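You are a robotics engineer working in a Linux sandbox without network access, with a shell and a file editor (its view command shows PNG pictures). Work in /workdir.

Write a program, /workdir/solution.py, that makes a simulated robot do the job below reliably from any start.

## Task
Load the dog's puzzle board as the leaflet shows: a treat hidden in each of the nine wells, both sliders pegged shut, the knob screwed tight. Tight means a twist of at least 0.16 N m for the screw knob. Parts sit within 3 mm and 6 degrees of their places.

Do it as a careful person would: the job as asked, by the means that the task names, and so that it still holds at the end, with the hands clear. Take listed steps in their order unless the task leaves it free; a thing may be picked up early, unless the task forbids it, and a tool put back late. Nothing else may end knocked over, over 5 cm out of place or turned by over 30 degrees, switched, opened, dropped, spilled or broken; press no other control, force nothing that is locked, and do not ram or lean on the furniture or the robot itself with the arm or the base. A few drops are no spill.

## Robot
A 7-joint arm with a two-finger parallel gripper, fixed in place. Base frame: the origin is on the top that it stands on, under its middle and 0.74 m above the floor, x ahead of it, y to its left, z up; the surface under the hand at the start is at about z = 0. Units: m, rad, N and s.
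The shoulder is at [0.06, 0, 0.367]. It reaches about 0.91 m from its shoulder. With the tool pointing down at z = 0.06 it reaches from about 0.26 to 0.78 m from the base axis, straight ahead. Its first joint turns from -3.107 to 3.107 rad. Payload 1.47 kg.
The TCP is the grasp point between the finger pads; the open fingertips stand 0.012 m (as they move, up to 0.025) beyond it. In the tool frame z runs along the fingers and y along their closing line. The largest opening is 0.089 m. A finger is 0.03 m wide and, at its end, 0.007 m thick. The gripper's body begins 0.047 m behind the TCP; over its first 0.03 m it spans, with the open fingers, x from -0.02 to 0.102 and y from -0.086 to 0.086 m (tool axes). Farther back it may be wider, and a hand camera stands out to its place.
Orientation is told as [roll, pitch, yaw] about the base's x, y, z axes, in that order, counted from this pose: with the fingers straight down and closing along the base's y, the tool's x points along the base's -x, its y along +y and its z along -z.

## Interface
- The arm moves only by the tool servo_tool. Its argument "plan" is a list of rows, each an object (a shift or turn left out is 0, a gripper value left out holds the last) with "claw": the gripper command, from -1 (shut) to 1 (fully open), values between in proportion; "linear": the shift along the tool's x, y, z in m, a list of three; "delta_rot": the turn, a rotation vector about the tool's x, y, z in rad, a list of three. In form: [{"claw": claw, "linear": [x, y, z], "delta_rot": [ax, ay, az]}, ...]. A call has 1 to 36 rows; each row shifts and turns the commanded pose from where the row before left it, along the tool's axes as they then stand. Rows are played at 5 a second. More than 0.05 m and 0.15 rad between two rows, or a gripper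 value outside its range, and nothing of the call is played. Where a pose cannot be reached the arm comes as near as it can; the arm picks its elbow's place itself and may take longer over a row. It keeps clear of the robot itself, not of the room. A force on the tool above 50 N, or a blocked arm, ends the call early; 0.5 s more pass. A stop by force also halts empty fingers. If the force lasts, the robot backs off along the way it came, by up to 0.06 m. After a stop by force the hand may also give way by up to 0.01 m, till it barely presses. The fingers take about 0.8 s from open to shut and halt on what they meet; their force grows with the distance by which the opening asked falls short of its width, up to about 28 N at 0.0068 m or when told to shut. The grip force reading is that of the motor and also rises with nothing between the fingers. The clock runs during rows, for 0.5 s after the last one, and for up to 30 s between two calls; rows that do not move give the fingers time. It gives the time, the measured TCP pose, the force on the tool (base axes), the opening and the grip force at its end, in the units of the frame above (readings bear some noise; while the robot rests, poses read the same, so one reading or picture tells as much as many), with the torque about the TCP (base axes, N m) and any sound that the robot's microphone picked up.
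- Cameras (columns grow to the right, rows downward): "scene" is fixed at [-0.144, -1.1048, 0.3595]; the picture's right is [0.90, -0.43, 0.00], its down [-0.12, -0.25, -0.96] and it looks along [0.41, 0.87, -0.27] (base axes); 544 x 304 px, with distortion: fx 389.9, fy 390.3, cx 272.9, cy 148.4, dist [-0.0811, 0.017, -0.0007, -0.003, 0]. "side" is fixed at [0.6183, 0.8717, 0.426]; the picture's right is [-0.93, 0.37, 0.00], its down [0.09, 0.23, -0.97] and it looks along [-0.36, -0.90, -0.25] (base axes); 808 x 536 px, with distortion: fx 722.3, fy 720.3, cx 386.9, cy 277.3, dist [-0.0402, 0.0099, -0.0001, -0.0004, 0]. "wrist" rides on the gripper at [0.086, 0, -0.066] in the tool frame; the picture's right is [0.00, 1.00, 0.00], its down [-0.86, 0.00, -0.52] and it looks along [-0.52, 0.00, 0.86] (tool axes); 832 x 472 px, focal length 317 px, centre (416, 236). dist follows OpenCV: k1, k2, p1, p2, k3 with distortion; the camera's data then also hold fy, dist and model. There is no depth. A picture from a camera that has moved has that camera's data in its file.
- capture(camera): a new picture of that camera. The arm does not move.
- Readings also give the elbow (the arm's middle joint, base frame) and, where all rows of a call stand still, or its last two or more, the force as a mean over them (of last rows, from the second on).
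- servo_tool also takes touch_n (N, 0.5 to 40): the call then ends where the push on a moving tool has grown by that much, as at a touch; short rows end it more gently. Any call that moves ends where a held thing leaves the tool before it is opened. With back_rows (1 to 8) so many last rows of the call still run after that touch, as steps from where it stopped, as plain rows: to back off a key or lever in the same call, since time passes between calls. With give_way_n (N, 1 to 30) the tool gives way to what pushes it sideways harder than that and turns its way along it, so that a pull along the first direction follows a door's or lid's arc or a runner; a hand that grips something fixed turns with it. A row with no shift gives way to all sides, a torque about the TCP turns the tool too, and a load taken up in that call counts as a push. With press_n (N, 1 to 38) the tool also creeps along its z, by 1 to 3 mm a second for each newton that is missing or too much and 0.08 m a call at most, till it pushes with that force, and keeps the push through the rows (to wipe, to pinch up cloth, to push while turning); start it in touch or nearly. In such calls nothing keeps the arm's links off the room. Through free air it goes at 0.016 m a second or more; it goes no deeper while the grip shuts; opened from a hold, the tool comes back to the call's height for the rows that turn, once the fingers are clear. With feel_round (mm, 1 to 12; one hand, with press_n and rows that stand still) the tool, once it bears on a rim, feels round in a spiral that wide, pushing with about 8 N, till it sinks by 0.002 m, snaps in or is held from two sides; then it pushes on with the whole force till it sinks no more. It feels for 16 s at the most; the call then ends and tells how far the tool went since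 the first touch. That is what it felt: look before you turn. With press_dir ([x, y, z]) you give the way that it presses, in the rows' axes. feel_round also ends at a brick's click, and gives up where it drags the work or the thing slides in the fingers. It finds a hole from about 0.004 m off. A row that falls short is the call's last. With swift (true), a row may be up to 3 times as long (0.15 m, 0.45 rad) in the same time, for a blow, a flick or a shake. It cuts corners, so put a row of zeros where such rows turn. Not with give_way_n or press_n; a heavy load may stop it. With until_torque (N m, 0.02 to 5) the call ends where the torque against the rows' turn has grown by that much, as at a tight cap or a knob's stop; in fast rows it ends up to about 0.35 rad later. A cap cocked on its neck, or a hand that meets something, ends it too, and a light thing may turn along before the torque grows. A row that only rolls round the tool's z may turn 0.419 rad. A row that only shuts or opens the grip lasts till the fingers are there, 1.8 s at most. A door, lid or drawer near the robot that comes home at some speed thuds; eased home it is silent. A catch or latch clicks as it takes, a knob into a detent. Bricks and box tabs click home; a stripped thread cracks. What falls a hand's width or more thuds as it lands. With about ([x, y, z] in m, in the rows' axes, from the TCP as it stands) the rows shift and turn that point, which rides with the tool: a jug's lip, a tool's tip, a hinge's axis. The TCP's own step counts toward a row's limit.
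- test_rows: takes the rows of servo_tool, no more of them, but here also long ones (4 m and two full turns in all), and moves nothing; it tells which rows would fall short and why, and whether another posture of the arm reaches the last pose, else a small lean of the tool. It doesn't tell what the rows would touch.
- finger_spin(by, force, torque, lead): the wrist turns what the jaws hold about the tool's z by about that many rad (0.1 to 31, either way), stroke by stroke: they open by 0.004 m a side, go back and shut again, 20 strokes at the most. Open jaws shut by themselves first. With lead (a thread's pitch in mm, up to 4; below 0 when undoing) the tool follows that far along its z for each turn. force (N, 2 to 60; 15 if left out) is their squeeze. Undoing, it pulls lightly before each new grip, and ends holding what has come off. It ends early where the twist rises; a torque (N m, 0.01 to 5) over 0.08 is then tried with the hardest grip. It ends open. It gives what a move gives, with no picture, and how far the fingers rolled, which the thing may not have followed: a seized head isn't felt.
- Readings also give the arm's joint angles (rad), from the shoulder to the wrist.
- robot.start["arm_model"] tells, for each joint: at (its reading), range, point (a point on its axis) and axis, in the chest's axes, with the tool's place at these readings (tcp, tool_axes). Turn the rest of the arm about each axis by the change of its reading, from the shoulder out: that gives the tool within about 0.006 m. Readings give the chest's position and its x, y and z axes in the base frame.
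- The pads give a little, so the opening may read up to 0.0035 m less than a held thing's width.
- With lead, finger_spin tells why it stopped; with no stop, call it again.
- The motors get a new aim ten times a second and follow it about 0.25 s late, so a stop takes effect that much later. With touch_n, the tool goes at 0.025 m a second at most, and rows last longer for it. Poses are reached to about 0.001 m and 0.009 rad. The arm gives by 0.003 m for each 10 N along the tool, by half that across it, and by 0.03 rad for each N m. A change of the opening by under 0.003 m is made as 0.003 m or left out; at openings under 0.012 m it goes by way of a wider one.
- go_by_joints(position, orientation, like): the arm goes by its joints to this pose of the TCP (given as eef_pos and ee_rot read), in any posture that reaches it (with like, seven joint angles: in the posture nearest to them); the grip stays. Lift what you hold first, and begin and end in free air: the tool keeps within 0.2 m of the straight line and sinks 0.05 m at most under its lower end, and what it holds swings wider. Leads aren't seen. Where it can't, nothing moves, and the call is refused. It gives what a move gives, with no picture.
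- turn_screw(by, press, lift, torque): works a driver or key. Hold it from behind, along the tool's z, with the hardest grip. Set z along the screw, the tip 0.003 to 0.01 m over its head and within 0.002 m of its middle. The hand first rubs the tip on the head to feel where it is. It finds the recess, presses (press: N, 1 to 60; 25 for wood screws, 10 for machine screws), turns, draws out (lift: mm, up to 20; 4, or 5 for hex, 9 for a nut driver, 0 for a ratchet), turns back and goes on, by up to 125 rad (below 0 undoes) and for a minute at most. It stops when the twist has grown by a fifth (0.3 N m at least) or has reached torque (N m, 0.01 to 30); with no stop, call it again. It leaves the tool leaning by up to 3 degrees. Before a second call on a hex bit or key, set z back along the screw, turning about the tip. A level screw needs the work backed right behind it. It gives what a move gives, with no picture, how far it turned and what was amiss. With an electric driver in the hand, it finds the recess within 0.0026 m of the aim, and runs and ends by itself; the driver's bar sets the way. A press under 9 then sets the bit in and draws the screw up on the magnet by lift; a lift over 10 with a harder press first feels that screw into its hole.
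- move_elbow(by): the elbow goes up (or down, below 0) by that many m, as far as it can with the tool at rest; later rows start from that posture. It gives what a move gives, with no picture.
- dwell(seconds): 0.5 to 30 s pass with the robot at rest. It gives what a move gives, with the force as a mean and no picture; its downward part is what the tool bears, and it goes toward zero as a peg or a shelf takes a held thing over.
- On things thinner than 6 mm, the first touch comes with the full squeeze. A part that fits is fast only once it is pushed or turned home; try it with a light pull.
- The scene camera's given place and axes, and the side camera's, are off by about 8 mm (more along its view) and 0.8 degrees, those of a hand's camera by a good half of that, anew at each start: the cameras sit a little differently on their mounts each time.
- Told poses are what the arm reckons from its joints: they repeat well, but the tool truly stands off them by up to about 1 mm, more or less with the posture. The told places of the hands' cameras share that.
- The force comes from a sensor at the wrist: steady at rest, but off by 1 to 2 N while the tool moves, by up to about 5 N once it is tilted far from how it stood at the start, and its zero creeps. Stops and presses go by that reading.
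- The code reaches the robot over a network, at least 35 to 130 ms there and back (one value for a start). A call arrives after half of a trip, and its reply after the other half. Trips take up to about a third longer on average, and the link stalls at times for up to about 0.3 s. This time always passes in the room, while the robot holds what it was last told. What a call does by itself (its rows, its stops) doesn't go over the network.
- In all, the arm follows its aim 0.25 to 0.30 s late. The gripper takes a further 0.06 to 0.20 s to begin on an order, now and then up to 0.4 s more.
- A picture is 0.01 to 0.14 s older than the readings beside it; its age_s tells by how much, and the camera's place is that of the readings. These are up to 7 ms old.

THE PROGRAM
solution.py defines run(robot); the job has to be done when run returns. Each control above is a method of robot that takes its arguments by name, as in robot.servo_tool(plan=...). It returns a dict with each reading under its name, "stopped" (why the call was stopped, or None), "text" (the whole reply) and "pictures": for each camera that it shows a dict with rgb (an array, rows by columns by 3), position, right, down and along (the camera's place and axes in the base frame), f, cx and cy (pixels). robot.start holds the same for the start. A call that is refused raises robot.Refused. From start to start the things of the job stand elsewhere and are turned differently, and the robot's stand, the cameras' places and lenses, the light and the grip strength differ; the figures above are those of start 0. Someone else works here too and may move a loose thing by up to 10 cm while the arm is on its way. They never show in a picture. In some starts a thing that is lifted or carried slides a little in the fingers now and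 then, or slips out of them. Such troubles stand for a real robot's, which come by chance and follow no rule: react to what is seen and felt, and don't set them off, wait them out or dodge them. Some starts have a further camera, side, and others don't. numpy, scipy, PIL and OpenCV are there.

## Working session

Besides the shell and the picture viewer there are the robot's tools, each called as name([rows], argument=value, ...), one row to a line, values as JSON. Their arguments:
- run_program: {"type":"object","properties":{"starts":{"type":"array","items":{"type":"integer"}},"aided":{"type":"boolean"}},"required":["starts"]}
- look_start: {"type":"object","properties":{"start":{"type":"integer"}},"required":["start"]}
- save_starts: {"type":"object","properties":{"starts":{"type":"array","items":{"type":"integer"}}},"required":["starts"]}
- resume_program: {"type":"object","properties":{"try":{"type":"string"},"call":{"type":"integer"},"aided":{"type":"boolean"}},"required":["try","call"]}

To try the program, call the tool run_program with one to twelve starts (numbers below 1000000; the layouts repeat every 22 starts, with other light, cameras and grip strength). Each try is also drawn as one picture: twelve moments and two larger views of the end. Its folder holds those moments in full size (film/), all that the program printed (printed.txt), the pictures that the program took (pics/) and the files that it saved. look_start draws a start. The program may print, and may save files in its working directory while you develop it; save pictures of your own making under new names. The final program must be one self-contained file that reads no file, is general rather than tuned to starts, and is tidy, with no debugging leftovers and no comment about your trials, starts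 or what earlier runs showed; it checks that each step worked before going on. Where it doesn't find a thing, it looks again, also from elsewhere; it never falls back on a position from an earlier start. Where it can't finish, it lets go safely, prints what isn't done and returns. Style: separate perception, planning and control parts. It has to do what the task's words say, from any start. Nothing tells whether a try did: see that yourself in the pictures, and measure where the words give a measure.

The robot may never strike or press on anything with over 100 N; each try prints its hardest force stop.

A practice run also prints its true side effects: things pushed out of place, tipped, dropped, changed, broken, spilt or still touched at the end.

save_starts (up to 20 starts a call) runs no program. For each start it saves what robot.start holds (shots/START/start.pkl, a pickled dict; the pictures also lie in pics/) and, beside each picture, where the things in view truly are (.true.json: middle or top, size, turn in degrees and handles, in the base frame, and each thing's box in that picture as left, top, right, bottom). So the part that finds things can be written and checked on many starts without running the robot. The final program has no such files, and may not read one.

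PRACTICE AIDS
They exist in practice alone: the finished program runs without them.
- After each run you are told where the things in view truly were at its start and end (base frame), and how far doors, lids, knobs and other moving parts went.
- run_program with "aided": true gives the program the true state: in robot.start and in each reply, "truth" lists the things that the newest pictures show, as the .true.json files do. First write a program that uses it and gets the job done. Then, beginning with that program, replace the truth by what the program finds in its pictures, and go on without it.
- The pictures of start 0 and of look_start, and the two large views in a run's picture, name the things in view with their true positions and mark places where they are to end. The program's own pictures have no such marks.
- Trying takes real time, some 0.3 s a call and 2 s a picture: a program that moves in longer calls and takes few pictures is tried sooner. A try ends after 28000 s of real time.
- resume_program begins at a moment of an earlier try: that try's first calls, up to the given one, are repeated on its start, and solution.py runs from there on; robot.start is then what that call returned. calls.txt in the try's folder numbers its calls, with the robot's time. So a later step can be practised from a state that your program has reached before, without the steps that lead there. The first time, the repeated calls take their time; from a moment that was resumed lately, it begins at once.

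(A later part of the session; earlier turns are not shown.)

View /tmp/m_scene0.png

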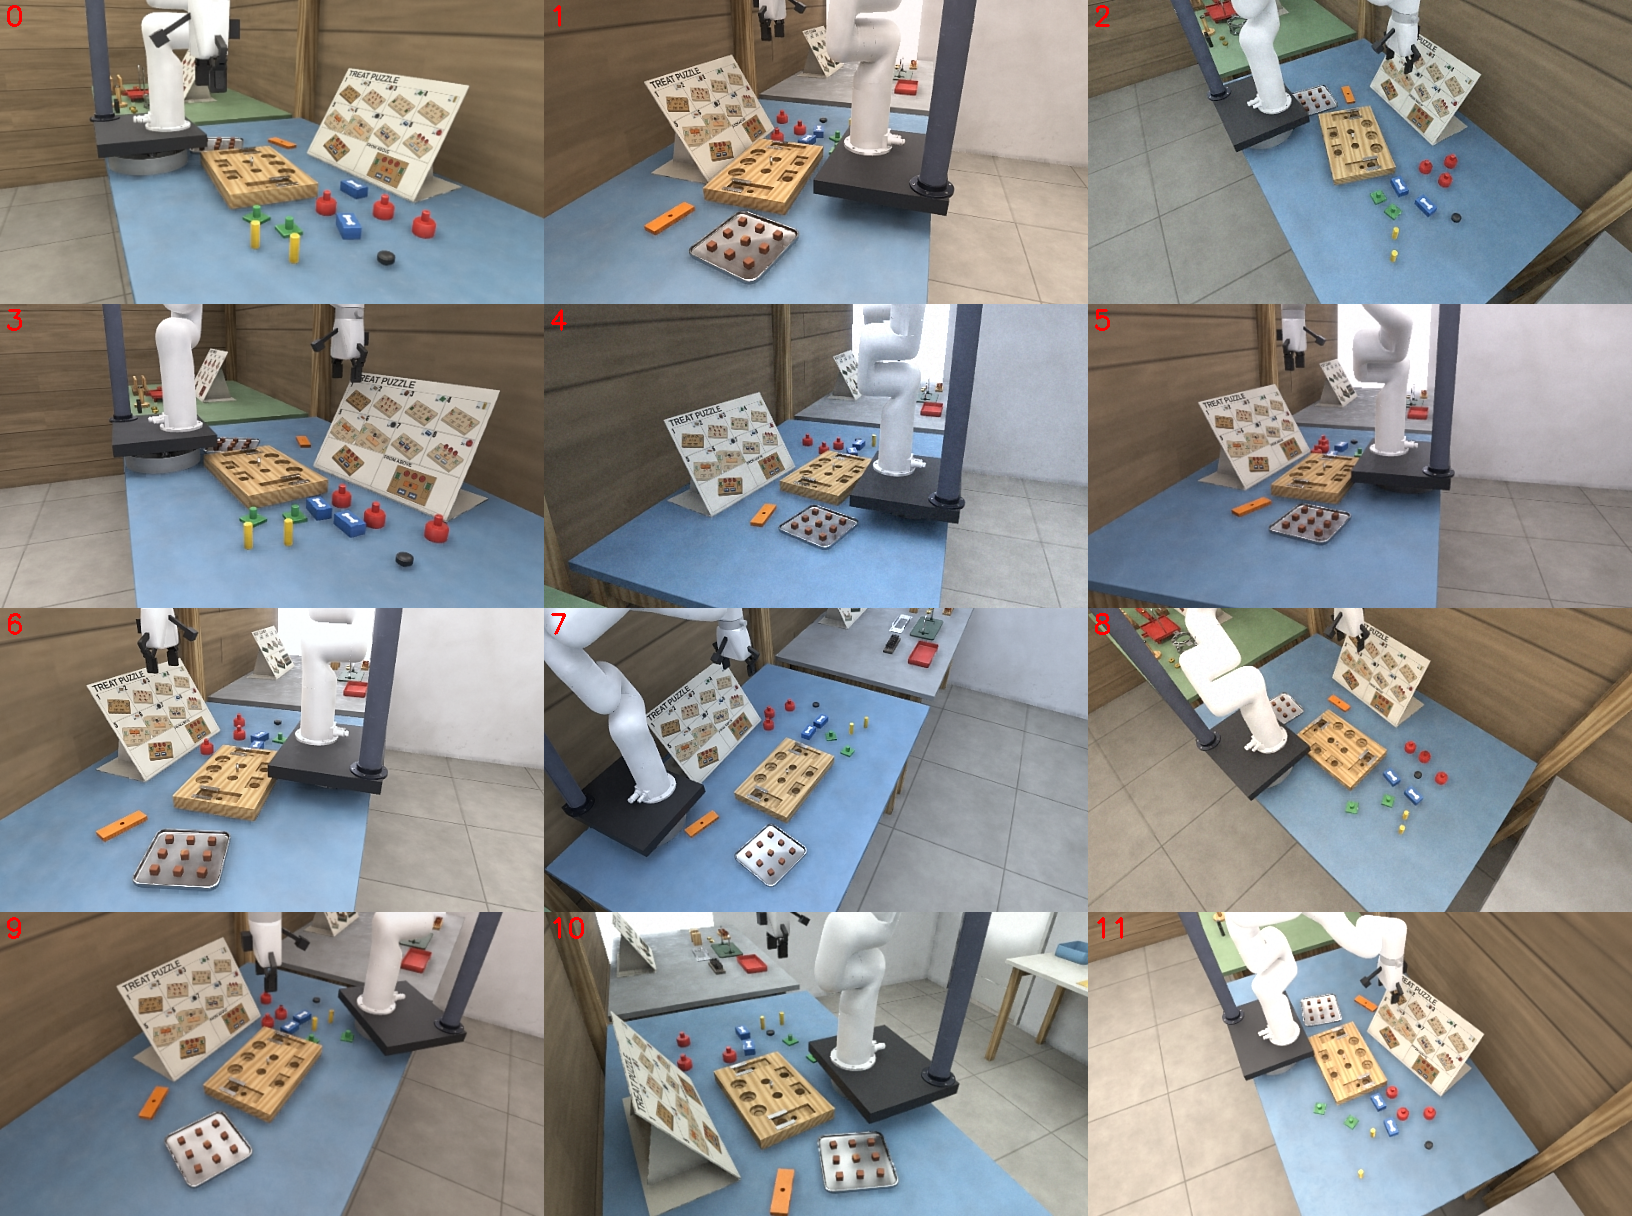

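View /tmp/m_wrist0.png

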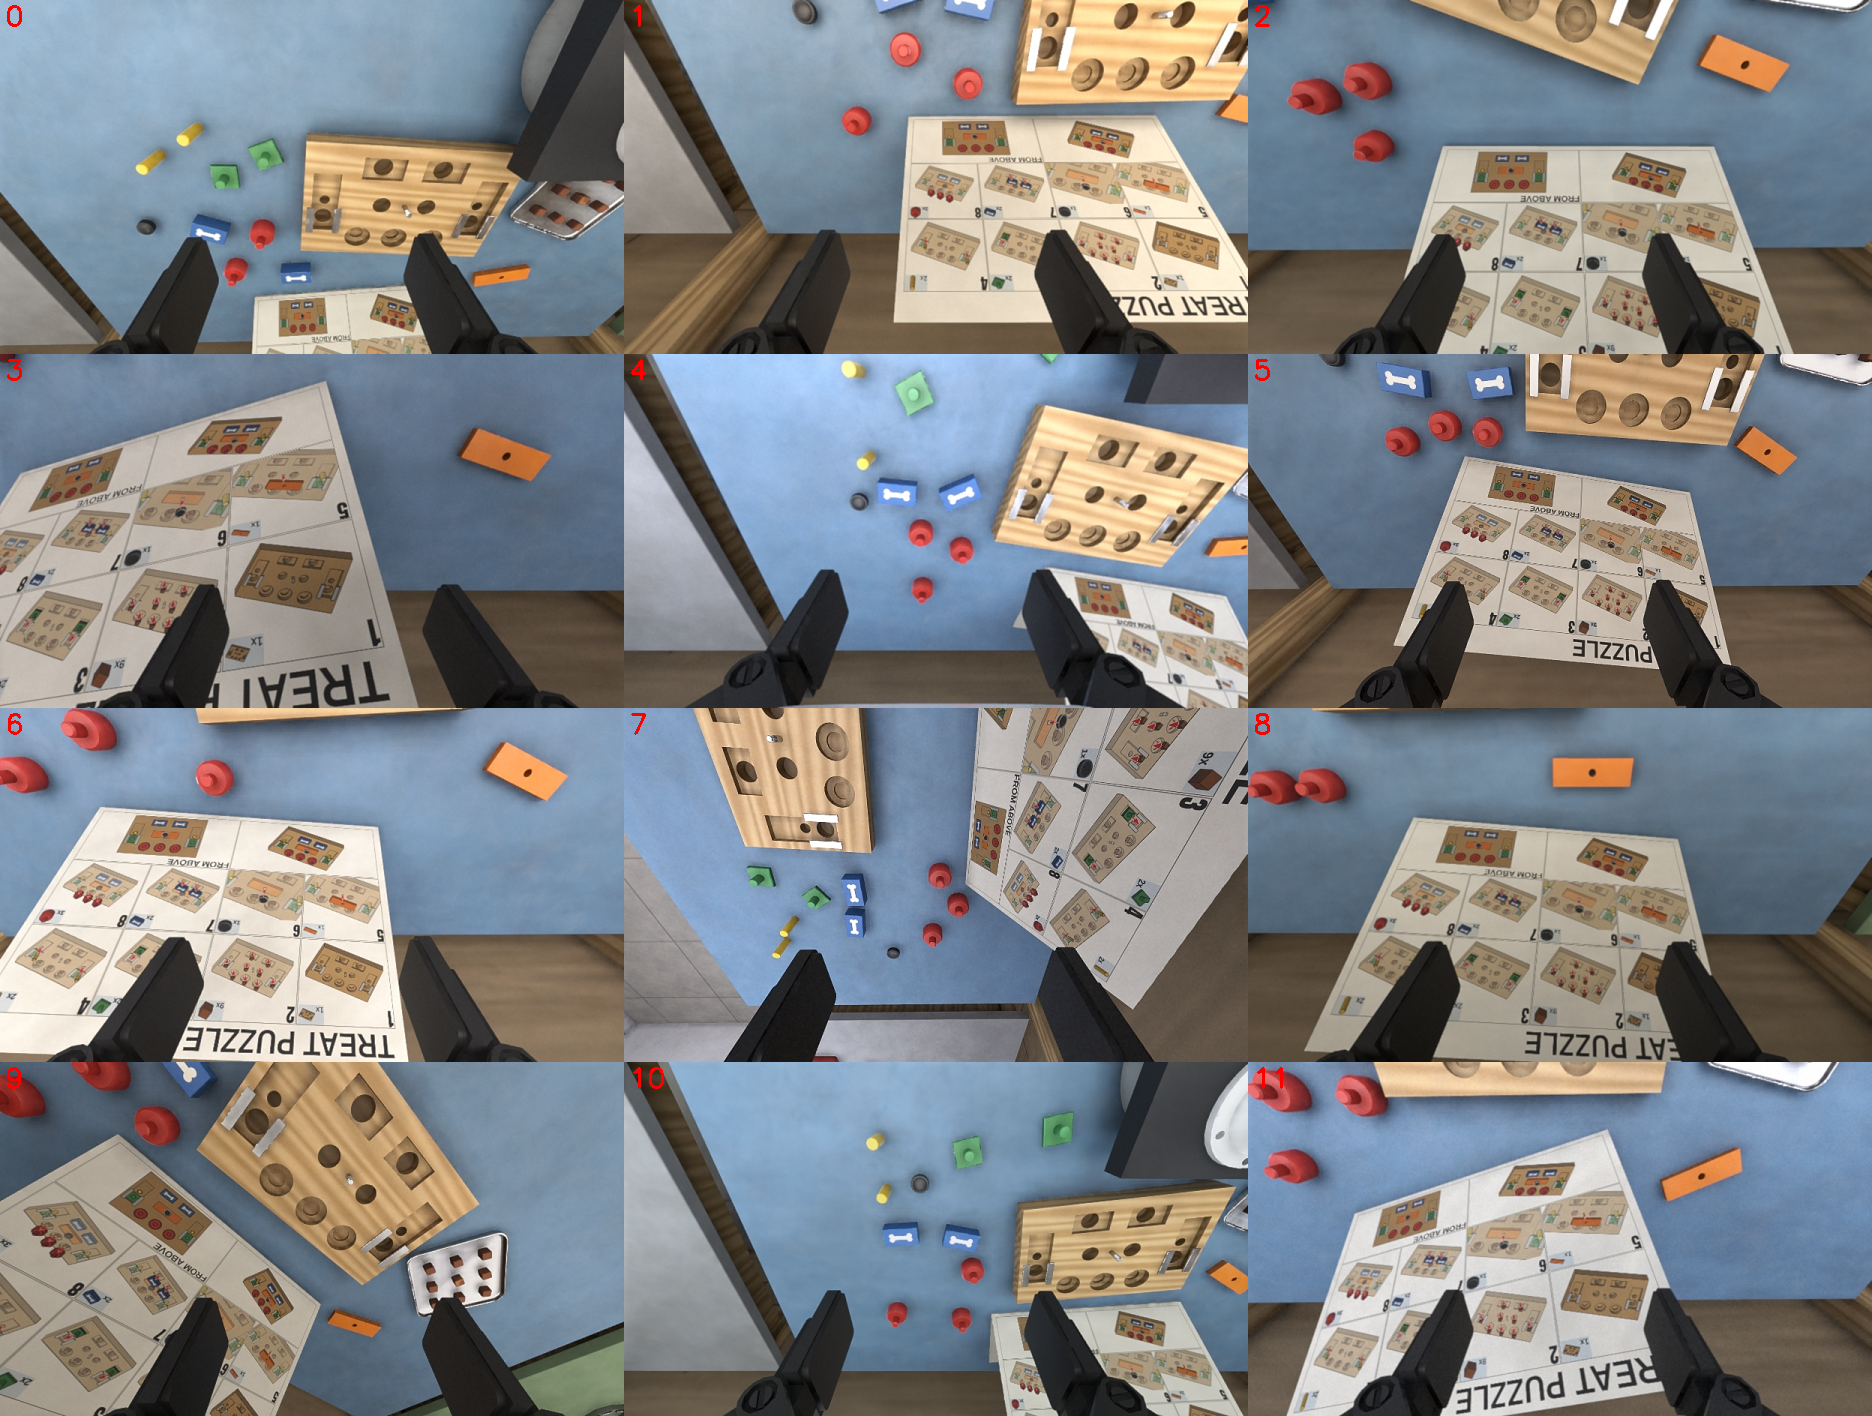

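View /tmp/m_scene1.png

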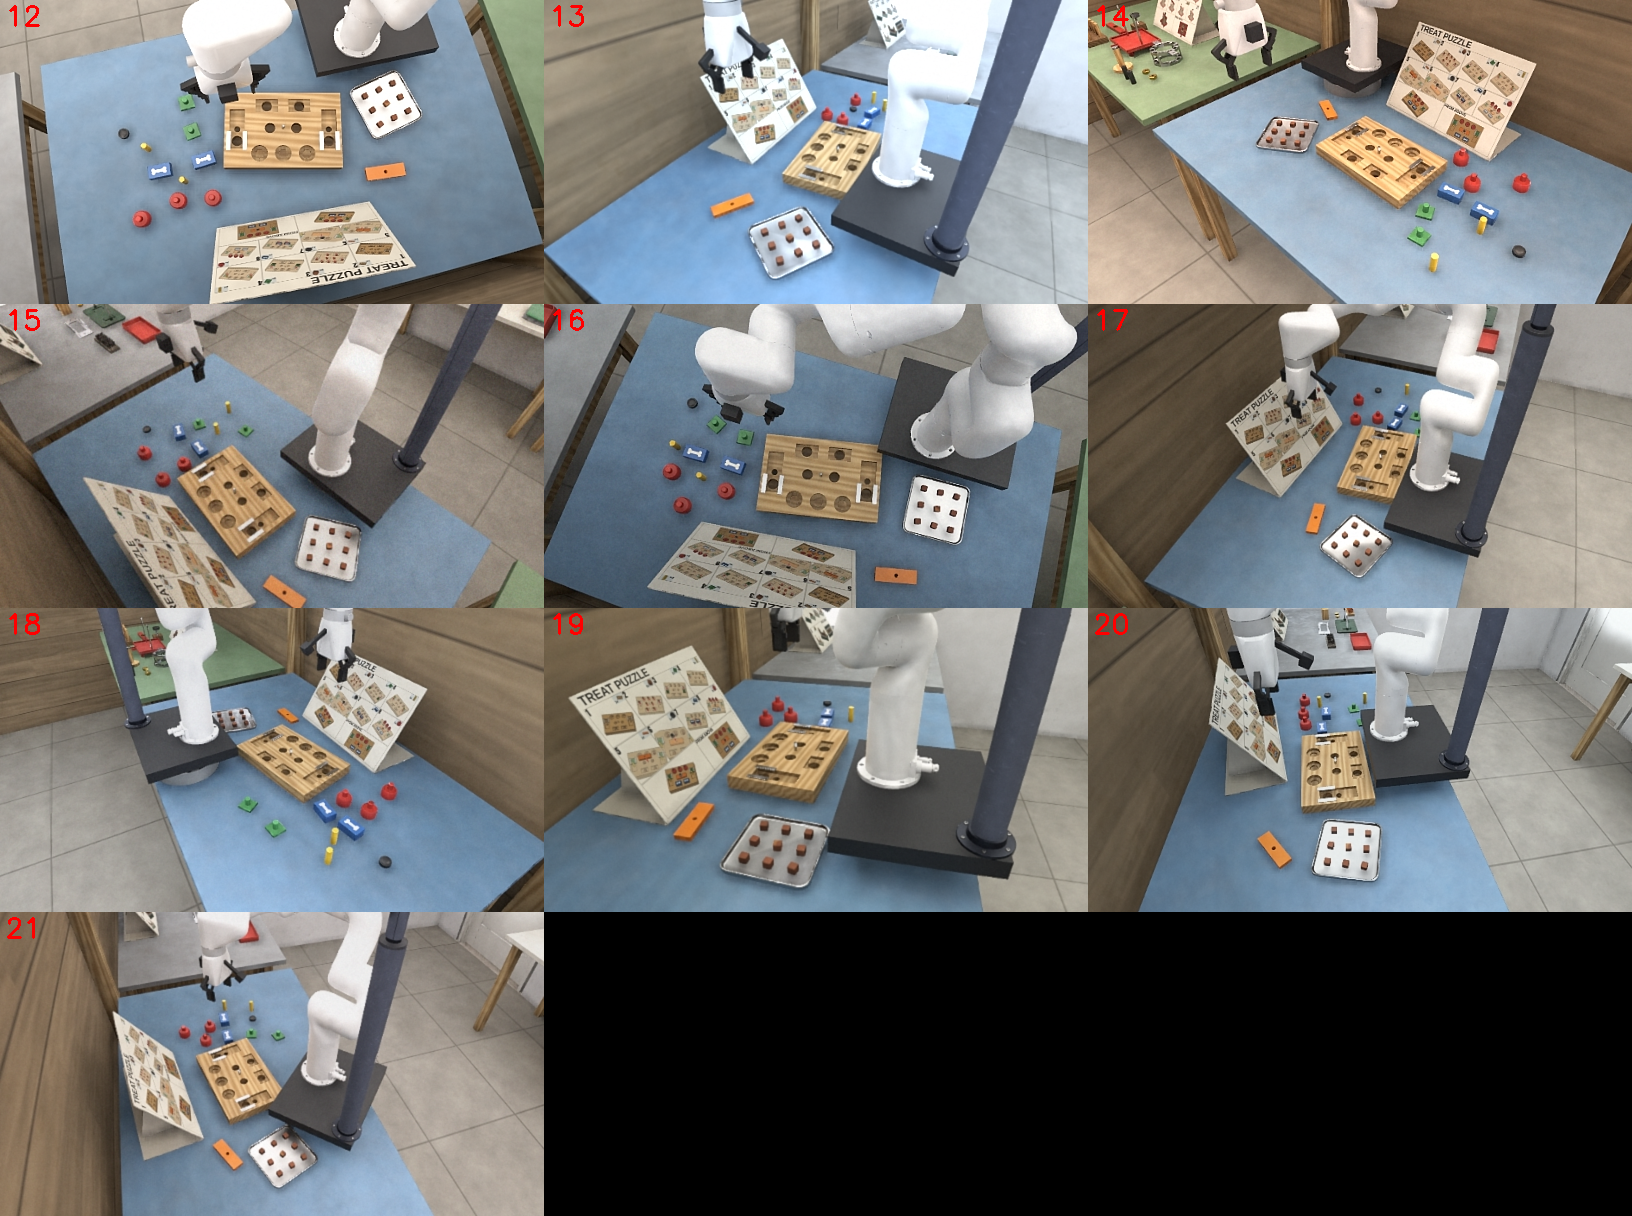

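```bash
cd /workdir; python3 -c "
import pickle,cv2
d=pickle.load(open('shots/3/start.pkl','rb'))
im=d['pictures']['wrist']['rgb'][::-1,::-1,::-1]
cv2.imwrite('/tmp/a.png',cv2.resize(im[:400,250:],None,fx=2.5,fy=2.5,interpolation=cv2.INTER_CUBIC))
"
```

```text
(no output)
```

View /tmp/a.png

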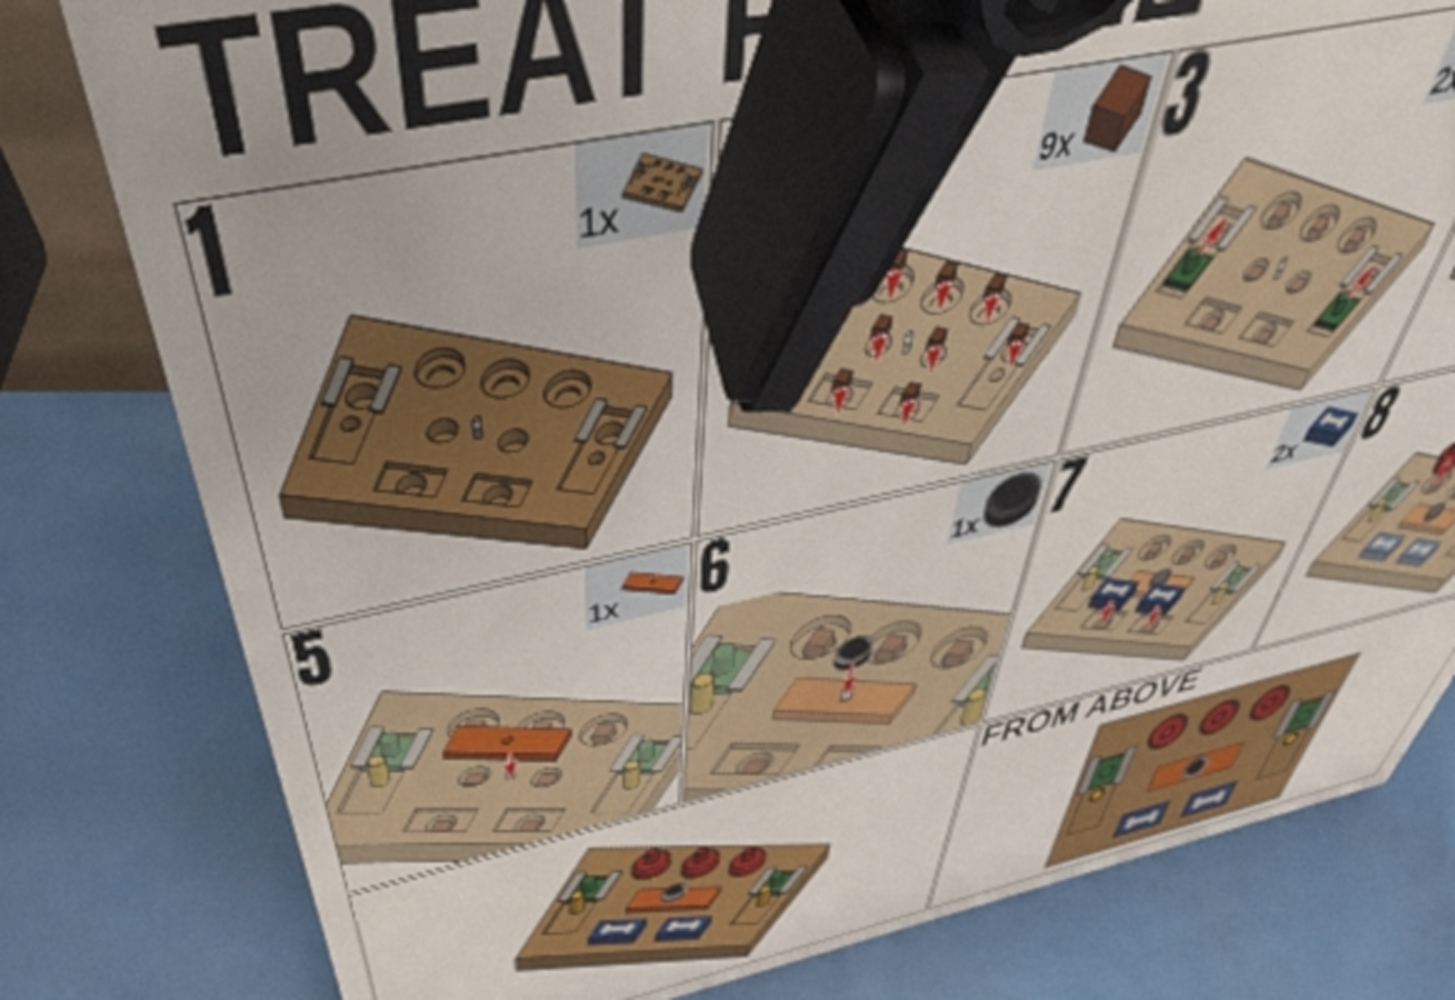

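```bash
cd /workdir; cat > solution.py <<'E'
import numpy as np, time, os, pickle, json
from scipy.spatial.transform import Rotation as Rot
R0=np.diag([-1.,1,-1])
def rot(rpy): return Rot.from_euler('xyz',rpy).as_matrix()@R0
def rpy(R): return Rot.from_matrix(R@R0).as_euler('xyz').tolist()
def tool(yaw,tilt=0):
    return Rot.from_euler('z',yaw).as_matrix()@R0@Rot.from_euler('y',tilt).as_matrix()
def run(robot):
    print(os.getcwd(), os.listdir('.'), os.path.exists('/workdir/shots'))
    print([a for a in dir(robot) if not a.startswith('_')])
    st=robot.start
    print(st.keys()); print(json.dumps(st['truth'])[:1500])
    T={t['name']:t for t in st['truth']}
    b=T['puzzle board']; c=np.array(b['centre']); yaw=np.radians(b['yaw'])
    log=[]
    def go(p,R,like=None):
        t=time.time()
        try:
            r=robot.go_by_joints(position=[float(x) for x in p],orientation=rpy(R),**({'like':like} if like else {}))
        except robot.Refused as e:
            print('refused',e); return None
        print('go',round(time.time()-t,2),r['text'].replace('\n',' | '))
        return r
    def cap():
        t=time.time(); r=robot.capture(camera='wrist'); print('cap',round(time.time()-t,2),list(r.keys()))
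        log.append(r); return r
    az=np.arctan2(c[1],c[0]-.06)
    r=robot.servo_tool(plan=[{'linear':[0,0,-0.03]}]); print(r['text'],list(r.keys()),list(r['pictures'].keys()))
    r=robot.test_rows(plan=[{'linear':[0,0,-0.03]}]); print(r)
    r=robot.test_rows(plan=[{'linear':[0.35,0.1,0.0]},{'linear':[0,0,0.3]}]); print(r)
    def view(target,dist,yaw,tilt):
        R=tool(yaw,tilt)
        al=R@np.array([-0.517,0,0.856]); cam=np.array(target)-al*dist
        p=cam-R@np.array([0.086,0,-0.066])
        if go(p,R) is not None: cap()
    ex=np.array([np.cos(yaw),np.sin(yaw),0]); ey=np.array([-np.sin(yaw),np.cos(yaw),0])
    c[2]=0.04
    y0=yaw-np.pi/2
    view(c,0.30,y0,0.543)
    view(c,0.20,y0,0.543)
    for dx in (-0.11,0,0.11):
        view(c+ex*dx,0.16,y0,0.543)
        view(c+ex*dx,0.19,y0,0)
    y0=yaw-np.pi
    for dx in (-0.11,0,0.11):
        view(c+ex*dx,0.19,y0,0)
    y0=yaw+np.pi/2
    for dx in (-0.11,0,0.11):
        view(c+ex*dx,0.19,y0,0)
    for t in st['truth']:
        if t['name'] in('slider lid',):
            view(t['centre'],0.2,yaw-np.pi,0)
    view([0.63,-0.2,0],0.25,yaw-np.pi,0)
    view([0.68,-0.38,0],0.25,yaw-np.pi,0)
    pickle.dump(log,open('log.pkl','wb'))
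E
```

```text
(no output)
```

run_program(starts=[14], aided=true)

```text
start 14: the program ran to its end; ended at 33 s after 36 calls; force stops 0; side effects: none; picture: runs/003_start14/film.png
truly, at the start (base frame, m): puzzle board middle [0.381, -0.283, 0.031], turned -2.0 degrees; liver treat middle [0.068, -0.443, 0.012], turned 21.0 degrees; liver treat middle [0.106, -0.418, 0.012], turned 38.0 degrees; liver treat middle [0.145, -0.394, 0.012], turned 32.0 degrees; liver treat middle [0.043, -0.404, 0.012], turned 26.0 degrees; liver treat middle [0.082, -0.379, 0.012], turned 43.0 degrees; liver treat middle [0.121, -0.355, 0.012], turned 37.0 degrees; liver treat middle [0.019, -0.365, 0.012], turned 31.0 degrees; liver treat middle [0.057, -0.34, 0.012], turned 25.0 degrees; liver treat middle [0.096, -0.316, 0.012], turned 42.0 degrees; cover cup middle [0.555, -0.124, 0.024], turned 99.0 degrees; cover cup middle [0.634, -0.195, 0.024], turned 104.0 degrees; cover cup middle [0.735, -0.106, 0.024], turned 83.0 degrees; bone block middle [0.61, -0.263, 0.013], turned 11.0 degrees; bone block middle [0.711, -0.266, 0.013], turned 7.0 degrees; slider lid middle [0.594, -0.355, 0.016], turned 22.0 degrees
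truly, at the end (base frame, m): puzzle board middle [0.381, -0.283, 0.031], turned -2.0 degrees; liver treat middle [0.068, -0.443, 0.012], turned 21.0 degrees; liver treat middle [0.106, -0.418, 0.012], turned 38.0 degrees; liver treat middle [0.145, -0.394, 0.012], turned 32.0 degrees; liver treat middle [0.043, -0.404, 0.012], turned 26.0 degrees; liver treat middle [0.082, -0.379, 0.012], turned 43.0 degrees; liver treat middle [0.121, -0.355, 0.012], turned 37.0 degrees; liver treat middle [0.019, -0.365, 0.012], turned 31.0 degrees; liver treat middle [0.057, -0.34, 0.012], turned 25.0 degrees; liver treat middle [0.096, -0.316, 0.012], turned 42.0 degrees; cover cup middle [0.555, -0.124, 0.024], turned 99.0 degrees; cover cup middle [0.634, -0.195, 0.024], turned 104.0 degrees; cover cup middle [0.735, -0.106, 0.024], turned 83.0 degrees; bone block middle [0.61, -0.263, 0.013], turned 11.0 degrees; bone block middle [0.711, -0.266, 0.013], turned 7.0 degrees; slider lid middle [0.594, -0.355, 0.016], turned 22.0 degrees
chest axes: [[1.0, 0.0001, 0.0], [-0.0001, 1.0, 0.0], [0.0, 0.0, 1.0]]
cap 0.56 ['stopped', 'text', 'taken', 'truth', 'pictures']
go 1.43 clock: 25.0 | eef_pos: [0.2705, -0.2908, 0.1362] | ee_rot: [-0.002, 0.004, 1.536] | contact_force: [0.0, 0.1, 0.0] | wrist_torque: [-0.02, 0.0, 0.01] | opening: 0.0888 | grip_force: 0.0 | joint angles: [-0.73, 0.038, -0.211, 2.655, 0.017, 0.443, 0.649] | elbow: [0.0991, -0.0499, 0.6581] | chest position: [-0.0001, 0.0002, 0.367] | chest axes: [[1.0, 0.0, 0.0], [0.0, 1.0, 0.0], [0.0, 0.0, 1.0]]
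cap 0.64 ['stopped', 'text', 'taken', 'truth', 'pictures']
go 1.18 clock: 27.1 | eef_pos: [0.3805, -0.2956, 0.1363] | ee_rot: [0.0, 0.003, 1.54] | contact_force: [-0.2, 0.0, 0.1] | wrist_torque: [0.01, -0.02, 0.0] | opening: 0.0888 | grip_force: 0.1 | joint angles: [-0.609, 0.239, -0.131, 2.377, 0.056, 0.525, 0.817] | elbow: [0.1539, -0.0738, 0.6391] | chest position: [-0.0001, 0.0002, 0.367] | chest axes: [[1.0, 0.0, 0.0], [0.0, 1.0, 0.0], [0.0, 0.0, 1.0]]
cap 0.59 ['stopped', 'text', 'taken', 'truth', 'pictures']
go 0.81 clock: 28.4 | eef_pos: [0.4904, -0.2998, 0.1371] | ee_rot: [0.002, 0.003, 1.54] | contact_force: [0.0, 0.1, 0.2] | wrist_torque: [-0.02, 0.0, 0.0] | opening: 0.0888 | grip_force: 0.0 | joint angles: [-0.513, 0.461, -0.098, 2.021, 0.065, 0.661, 0.951] | elbow: [0.212, -0.0909, 0.606] | chest position: [-0.0001, 0.0002, 0.367] | chest axes: [[1.0, 0.0001, 0.0], [-0.0001, 1.0, 0.0], [0.0, 0.0, 1.0]]
cap 0.68 ['stopped', 'text', 'taken', 'truth', 'pictures']
go 1.35 clock: 30.7 | eef_pos: [0.6102, -0.3567, 0.1205] | ee_rot: [0.0, -0.004, 3.112] | contact_force: [-0.1, 0.0, 0.1] | wrist_torque: [0.0, -0.02, 0.01] | opening: 0.0888 | grip_force: 0.0 | joint angles: [-0.935, 0.97, 0.539, 1.309, -0.527, 1.005, -0.276] | elbow: [0.24, -0.199, 0.495] | chest position: [-0.0001, 0.0002, 0.367] | chest axes: [[1.0, -0.0001, 0.0], [0.0001, 1.0, 0.0], [0.0, 0.0, 1.0]]
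cap 0.51 ['stopped', 'text', 'taken', 'truth', 'pictures']
go 1.13 clock: 32.8 | eef_pos: [0.6734, -0.2027, 0.1479] | ee_rot: [0.0, -0.002, 3.107] | contact_force: [0.0, -0.1, 0.0] | wrist_torque: [0.0, -0.01, 0.01] | opening: 0.0888 | grip_force: 0.2 | joint angles: [-0.698, 0.888, 0.546, 1.374, -0.494, 1.018, -0.021] | elbow: [0.2728, -0.1438, 0.5171] | chest position: [-0.0001, 0.0002, 0.367] | chest axes: [[1.0, 0.0, 0.0], [0.0, 1.0, 0.0], [0.0, 0.0, 1.0]]
cap 0.47 ['stopped', 'text', 'taken', 'truth', 'pictures']
refused it found no way there; nothing moved
```

```bash
cd /workdir; ls -R runs/003_start14 | tr '\n' ' '; head -c 6000 runs/003_start14/printed.txt; head -8 runs/003_start14/calls.txt
```

```text
runs/003_start14: calls.txt film film.png log.pkl pics printed.txt solution.py  runs/003_start14/film: 00_0s.png 01_6s.png 02_6s.png 03_13s.png 04_13s.png 05_18s.png 06_18s.png 07_23s.png 08_23s.png 09_28s.png 10_28s.png 11_33s.png  runs/003_start14/pics: 000_scene.json 000_scene.png 000_side.json 000_side.png 000_wrist.json 000_wrist.png 006_wrist.json 006_wrist.png 008_wrist.json 008_wrist.png 010_wrist.json 010_wrist.png 012_wrist.json 012_wrist.png 015_wrist.json 015_wrist.png 017_wrist.json 017_wrist.png 019_wrist.json 019_wrist.png 022_wrist.json 022_wrist.png 024_wrist.json 024_wrist.png 026_wrist.json 026_wrist.png 028_wrist.json 028_wrist.png 031_wrist.json 031_wrist.png 033_wrist.json 033_wrist.png 036_wrist.json 036_wrist.png 038_wrist.json 038_wrist.png 040_wrist.json 040_wrist.png /workdir/runs/003_start14 ['.link', 'solution.py', 'printed.txt', 'pics'] True
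['Refused', 'start']
dict_keys(['stopped', 'text', 'clock', 'eef_pos', 'ee_rot', 'contact_force', 'wrist_torque', 'opening', 'grip_force', 'joint angles', 'elbow', 'chest position', 'chest axes', 'truth', 'pictures', 'arm_model'])
[{"name": "puzzle board", "centre": [0.381, -0.283, 0.031], "size": [0.32, 0.21, 0.062], "yaw": -2.0, "tilt": 0, "foot_top_z": [0.0, 0.062]}, {"name": "liver treat", "centre": [0.068, -0.443, 0.012], "size": [0.016, 0.016, 0.016], "yaw": 21.0, "tilt": 0, "foot_top_z": [0.004, 0.02]}, {"name": "liver treat", "centre": [0.106, -0.418, 0.012], "size": [0.016, 0.016, 0.016], "yaw": 38.0, "tilt": 0, "foot_top_z": [0.004, 0.02]}, {"name": "liver treat", "centre": [0.145, -0.394, 0.012], "size": [0.016, 0.016, 0.016], "yaw": 32.0, "tilt": 0, "foot_top_z": [0.004, 0.02]}, {"name": "liver treat", "centre": [0.043, -0.404, 0.012], "size": [0.016, 0.016, 0.016], "yaw": 26.0, "tilt": 0, "foot_top_z": [0.004, 0.02]}, {"name": "liver treat", "centre": [0.082, -0.379, 0.012], "size": [0.016, 0.016, 0.016], "yaw": 43.0, "tilt": 0, "foot_top_z": [0.004, 0.02]}, {"name": "liver treat", "centre": [0.121, -0.355, 0.012], "size": [0.016, 0.016, 0.016], "yaw": 37.0, "tilt": 0, "foot_top_z": [0.004, 0.02]}, {"name": "liver treat", "centre": [0.019, -0.365, 0.012], "size": [0.016, 0.016, 0.016], "yaw": 31.0, "tilt": 0, "foot_top_z": [0.004, 0.02]}, {"name": "liver treat", "centre": [0.057, -0.34, 0.012], "size": [0.016, 0.016, 0.016], "yaw": 25.0, "tilt": 0, "foot_top_z": [0.004, 0.02]}, {"name": "liver treat", "centre": [0.096, -0.316, 0.012], "size": [0.016, 0.016, 0.016], "yaw": 42.0, "tilt": 0, "foot_top_z": [0.004, 0.02]}, {"name": "cover cup", "centre": [0.555, -0.124, 0.024], "size": [0.044, 
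clock: 0.8
eef_pos: [0.1565, -0.5073, 0.3451]
ee_rot: [-0.002, 0.0, 0.0]
contact_force: [0.1, 0.0, 0.4]
wrist_torque: [-0.03, 0.02, -0.01]
opening: 0.0888
grip_force: 0.0
joint angles: [-1.33, 0.143, -0.058, 1.815, 0.009, 1.182, 1.752]
elbow: [0.0791, -0.0921, 0.65]
joints allow a turn about the tool's z of: [1.222, -4.887]
chest position: [-0.0001, 0.0002, 0.367]
chest axes: [[1.0, 0.0, 0.0], [0.0, 1.0, 0.0], [0.0, 0.0, 1.0]] ['stopped', 'text', 'clock', 'eef_pos', 'ee_rot', 'contact_force', 'wrist_torque', 'opening', 'grip_force', 'joint angles', 'elbow', "joints allow a turn about the tool's z of", 'chest position', 'chest axes', 'truth', 'pictures'] []
{'stopped': None, 'text': 'every row is in reach', 'every row is in reach': '', 'truth': [{'name': 'puzzle board', 'centre': [0.381, -0.283, 0.031], 'size': [0.32, 0.21, 0.062], 'yaw': -2.0, 'tilt': 0, 'foot_top_z': [0.0, 0.062]}, {'name': 'liver treat', 'centre': [0.068, -0.443, 0.012], 'size': [0.016, 0.016, 0.016], 'yaw': 21.0, 'tilt': 0, 'foot_top_z': [0.004, 0.02]}, {'name': 'liver treat', 'centre': [0.106, -0.418, 0.012], 'size': [0.016, 0.016, 0.016], 'yaw': 38.0, 'tilt': 0, 'foot_top_z': [0.004, 0.02]}, {'name': 'liver treat', 'centre': [0.145, -0.394, 0.012], 'size': [0.016, 0.016, 0.016], 'yaw': 32.0, 'tilt': 0, 'foot_top_z': [0.004, 0.02]}, {'name': 'liver treat', 'centre': [0.043, -0.404, 0.012], 'size': [0.016, 0.016, 0.016], 'yaw': 26.0, 'tilt': 0, 'foot_top_z': [0.004, 0.02]}, {'name': 'liver treat', 'centre': [0.082, -0.379, 0.012], 'size': [0.016, 0.016, 0.016], 'yaw': 43.0, 'tilt': 0, 'foot_top_z': [0.004, 0.02]}, {'name': 'liver treat', 'centre': [0.121, -0.355, 0.012], 'size': [0.016, 0.016, 0.016], 'yaw': 37.0, 'tilt': 0, 'foot_top_z': [0.004, 0.02]}, {'name': 'liver treat', 'centre': [0.019, -0.365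, 0.012], 'size': [0.016, 0.016, 0.016], 'yaw': 31.0, 'tilt': 0, 'foot_top_z': [0.004, 0.02]}, {'name': 'liver treat', 'centre': [0.057, -0.34, 0.012], 'size': [0.016, 0.016, 0.016], 'yaw': 25.0, 'tilt': 0, 'foot_top_z': [0.004, 0.02]}, {'name': 'liver treat', 'centre': [0.096, -0.316, 0.012], 'size': [0.016, 0.016, 0.016], 'yaw': 42.0, 'tilt': 0, 'foot_top_z': [0.004, 0.02]}, {'name': 'cover cup', 'centre': [0.555, -0.124, 0.024], 'size': [0.044, 0.044, 0.048], 'yaw': 99.0, 'tilt': 0, 'foot_top_z': [0.0, 0.048]}, {'name': 'cover cup', 'centre': [0.634, -0.195, 0.024], 'size': [0.044, 0.044, 0.048], 'yaw': 104.0, 'tilt': 0, 'foot_top_z': [0.0, 0.048]}, {'name': 'cover cup', 'centre': [0.735, -0.106, 0.024], 'size': [0.044, 0.044, 0.048], 'yaw': 83.0, 'tilt': 0, 'foot_top_z': [0.0, 0.048]}, {'name': 'bone block', 'centre': [0.61, -0.263, 0.013], 'size': [0.061, 0.035, 0.026], 'yaw': 11.0, 'tilt': 0, 'foot_top_z': [0.0, 0.026]}, {'name': 'bone block', 'centre': [0.711, -0.266, 0.013], 'size': [0.061, 0.035, 0.026], 'yaw': 7.0, 'tilt': 0, 'foot_top_z': [0.0, 0.026]}, {'name': 'slider lid', 'centre': [0.594, -0.355, 0.016], 'size': [0.041, 0.041, 0.031], 'yaw': 22.0, 'tilt': 0, 'foot_top_z': [0.0, 0.031]}], 'pictures': {}}
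{'stopped': None, 'text': 'every row is in reach', 'every row is in reach': '', 'truth': [{'name': 'puzzle board', 'centre': [0.381, -0.283, 0.031], 'size': [0.32, 0.21, 0.062], 'yaw': -2.0, 'tilt': 0, 'foot_top_z': [0.0, 0.062]}, {'name': 'liver treat', 'centre': [0.068, -0.443, 0.012], 'size': [0.016, 0.016, 0.016], 'yaw': 21.0, 'tilt': 0, 'foot_top_z': [0.004, 0.02]}, {'name': 'liver treat', 'centre': [0.106, -0.418, 0.012], 'size': [0.016, 0.016, 0.016], 'yaw': 38.0, 'tilt': 0, 'foot_top_z': [0.004, 0.02]}, {'name': 'liver treat', 'centre': [0.145, -0.394, 0.012], 'size': [0.016, 0.016, 0.016], 'yaw': 32.0, 'tilt': 0, 'foot_top_z': [0.004, 0.02]}, {'name': 'liver treat', 'centre': [0.043, -0.404, 0.012], 'size': [0.016, 0.016, 0.016], 'yaw': 26.0, 'tilt': 0, 'foot_top_z': [0.004, 0.02]}, {'name': 'liver treat', 'centre': [0.082, -0.379, 0.012], 'size': [0.016, 0.016, 0.016], 'yaw': 43.0, 'tilt': 0, 'foot_top_z': [0.004, 0.02]}, {'name': 'liver treat', 'centre': [0.121, -0.355, 0.012], 'size': [0.016, 0.016, 0.016], 'yaw': 37.0, 'tilt': 0, 'foot_top_z': [0.004, 0.02]}, {'name': 'liver treat', 'centre': [0.019, -0.365, 0.012], '1 0.8 s servo_tool
2 0.9 s test_rows
3 1.0 s test_rows
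4 6.4 s go_by_joints
5 6.5 s capture
6 7.5 s go_by_joints
7 7.6 s capture
8 8.9 s go_by_joints
```

```bash
cd /workdir; cat > /tmp/tile.py <<'E'
import sys,cv2,numpy as np
out=sys.argv[1]; cols=int(sys.argv[2]); sc=float(sys.argv[3])
ims=[]
for f in sys.argv[4:]:
    im=cv2.imread(f); im=cv2.resize(im,None,fx=sc,fy=sc,interpolation=cv2.INTER_AREA if sc<1 else cv2.INTER_CUBIC)
    if ims and im.shape!=ims[0].shape: im=cv2.resize(im,ims[0].shape[1::-1])
    cv2.putText(im,f.split('/')[-1][:14],(3,14),0,0.5,(0,0,255),1); ims.append(im)
while len(ims)%cols: ims.append(ims[0]*0)
cv2.imwrite(out,np.vstack([np.hstack(ims[i:i+cols]) for i in range(0,len(ims),cols)]))
E
mkdir -p tools; cp /tmp/tile.py tools/; P=runs/003_start14/pics; python3 tools/tile.py /tmp/a.png 2 1 $P/006_wrist.png $P/008_wrist.png $P/010_wrist.png $P/012_wrist.png $P/024_wrist.png $P/026_wrist.png $P/038_wrist.png $P/040_wrist.png
```

```text
(no output)
```

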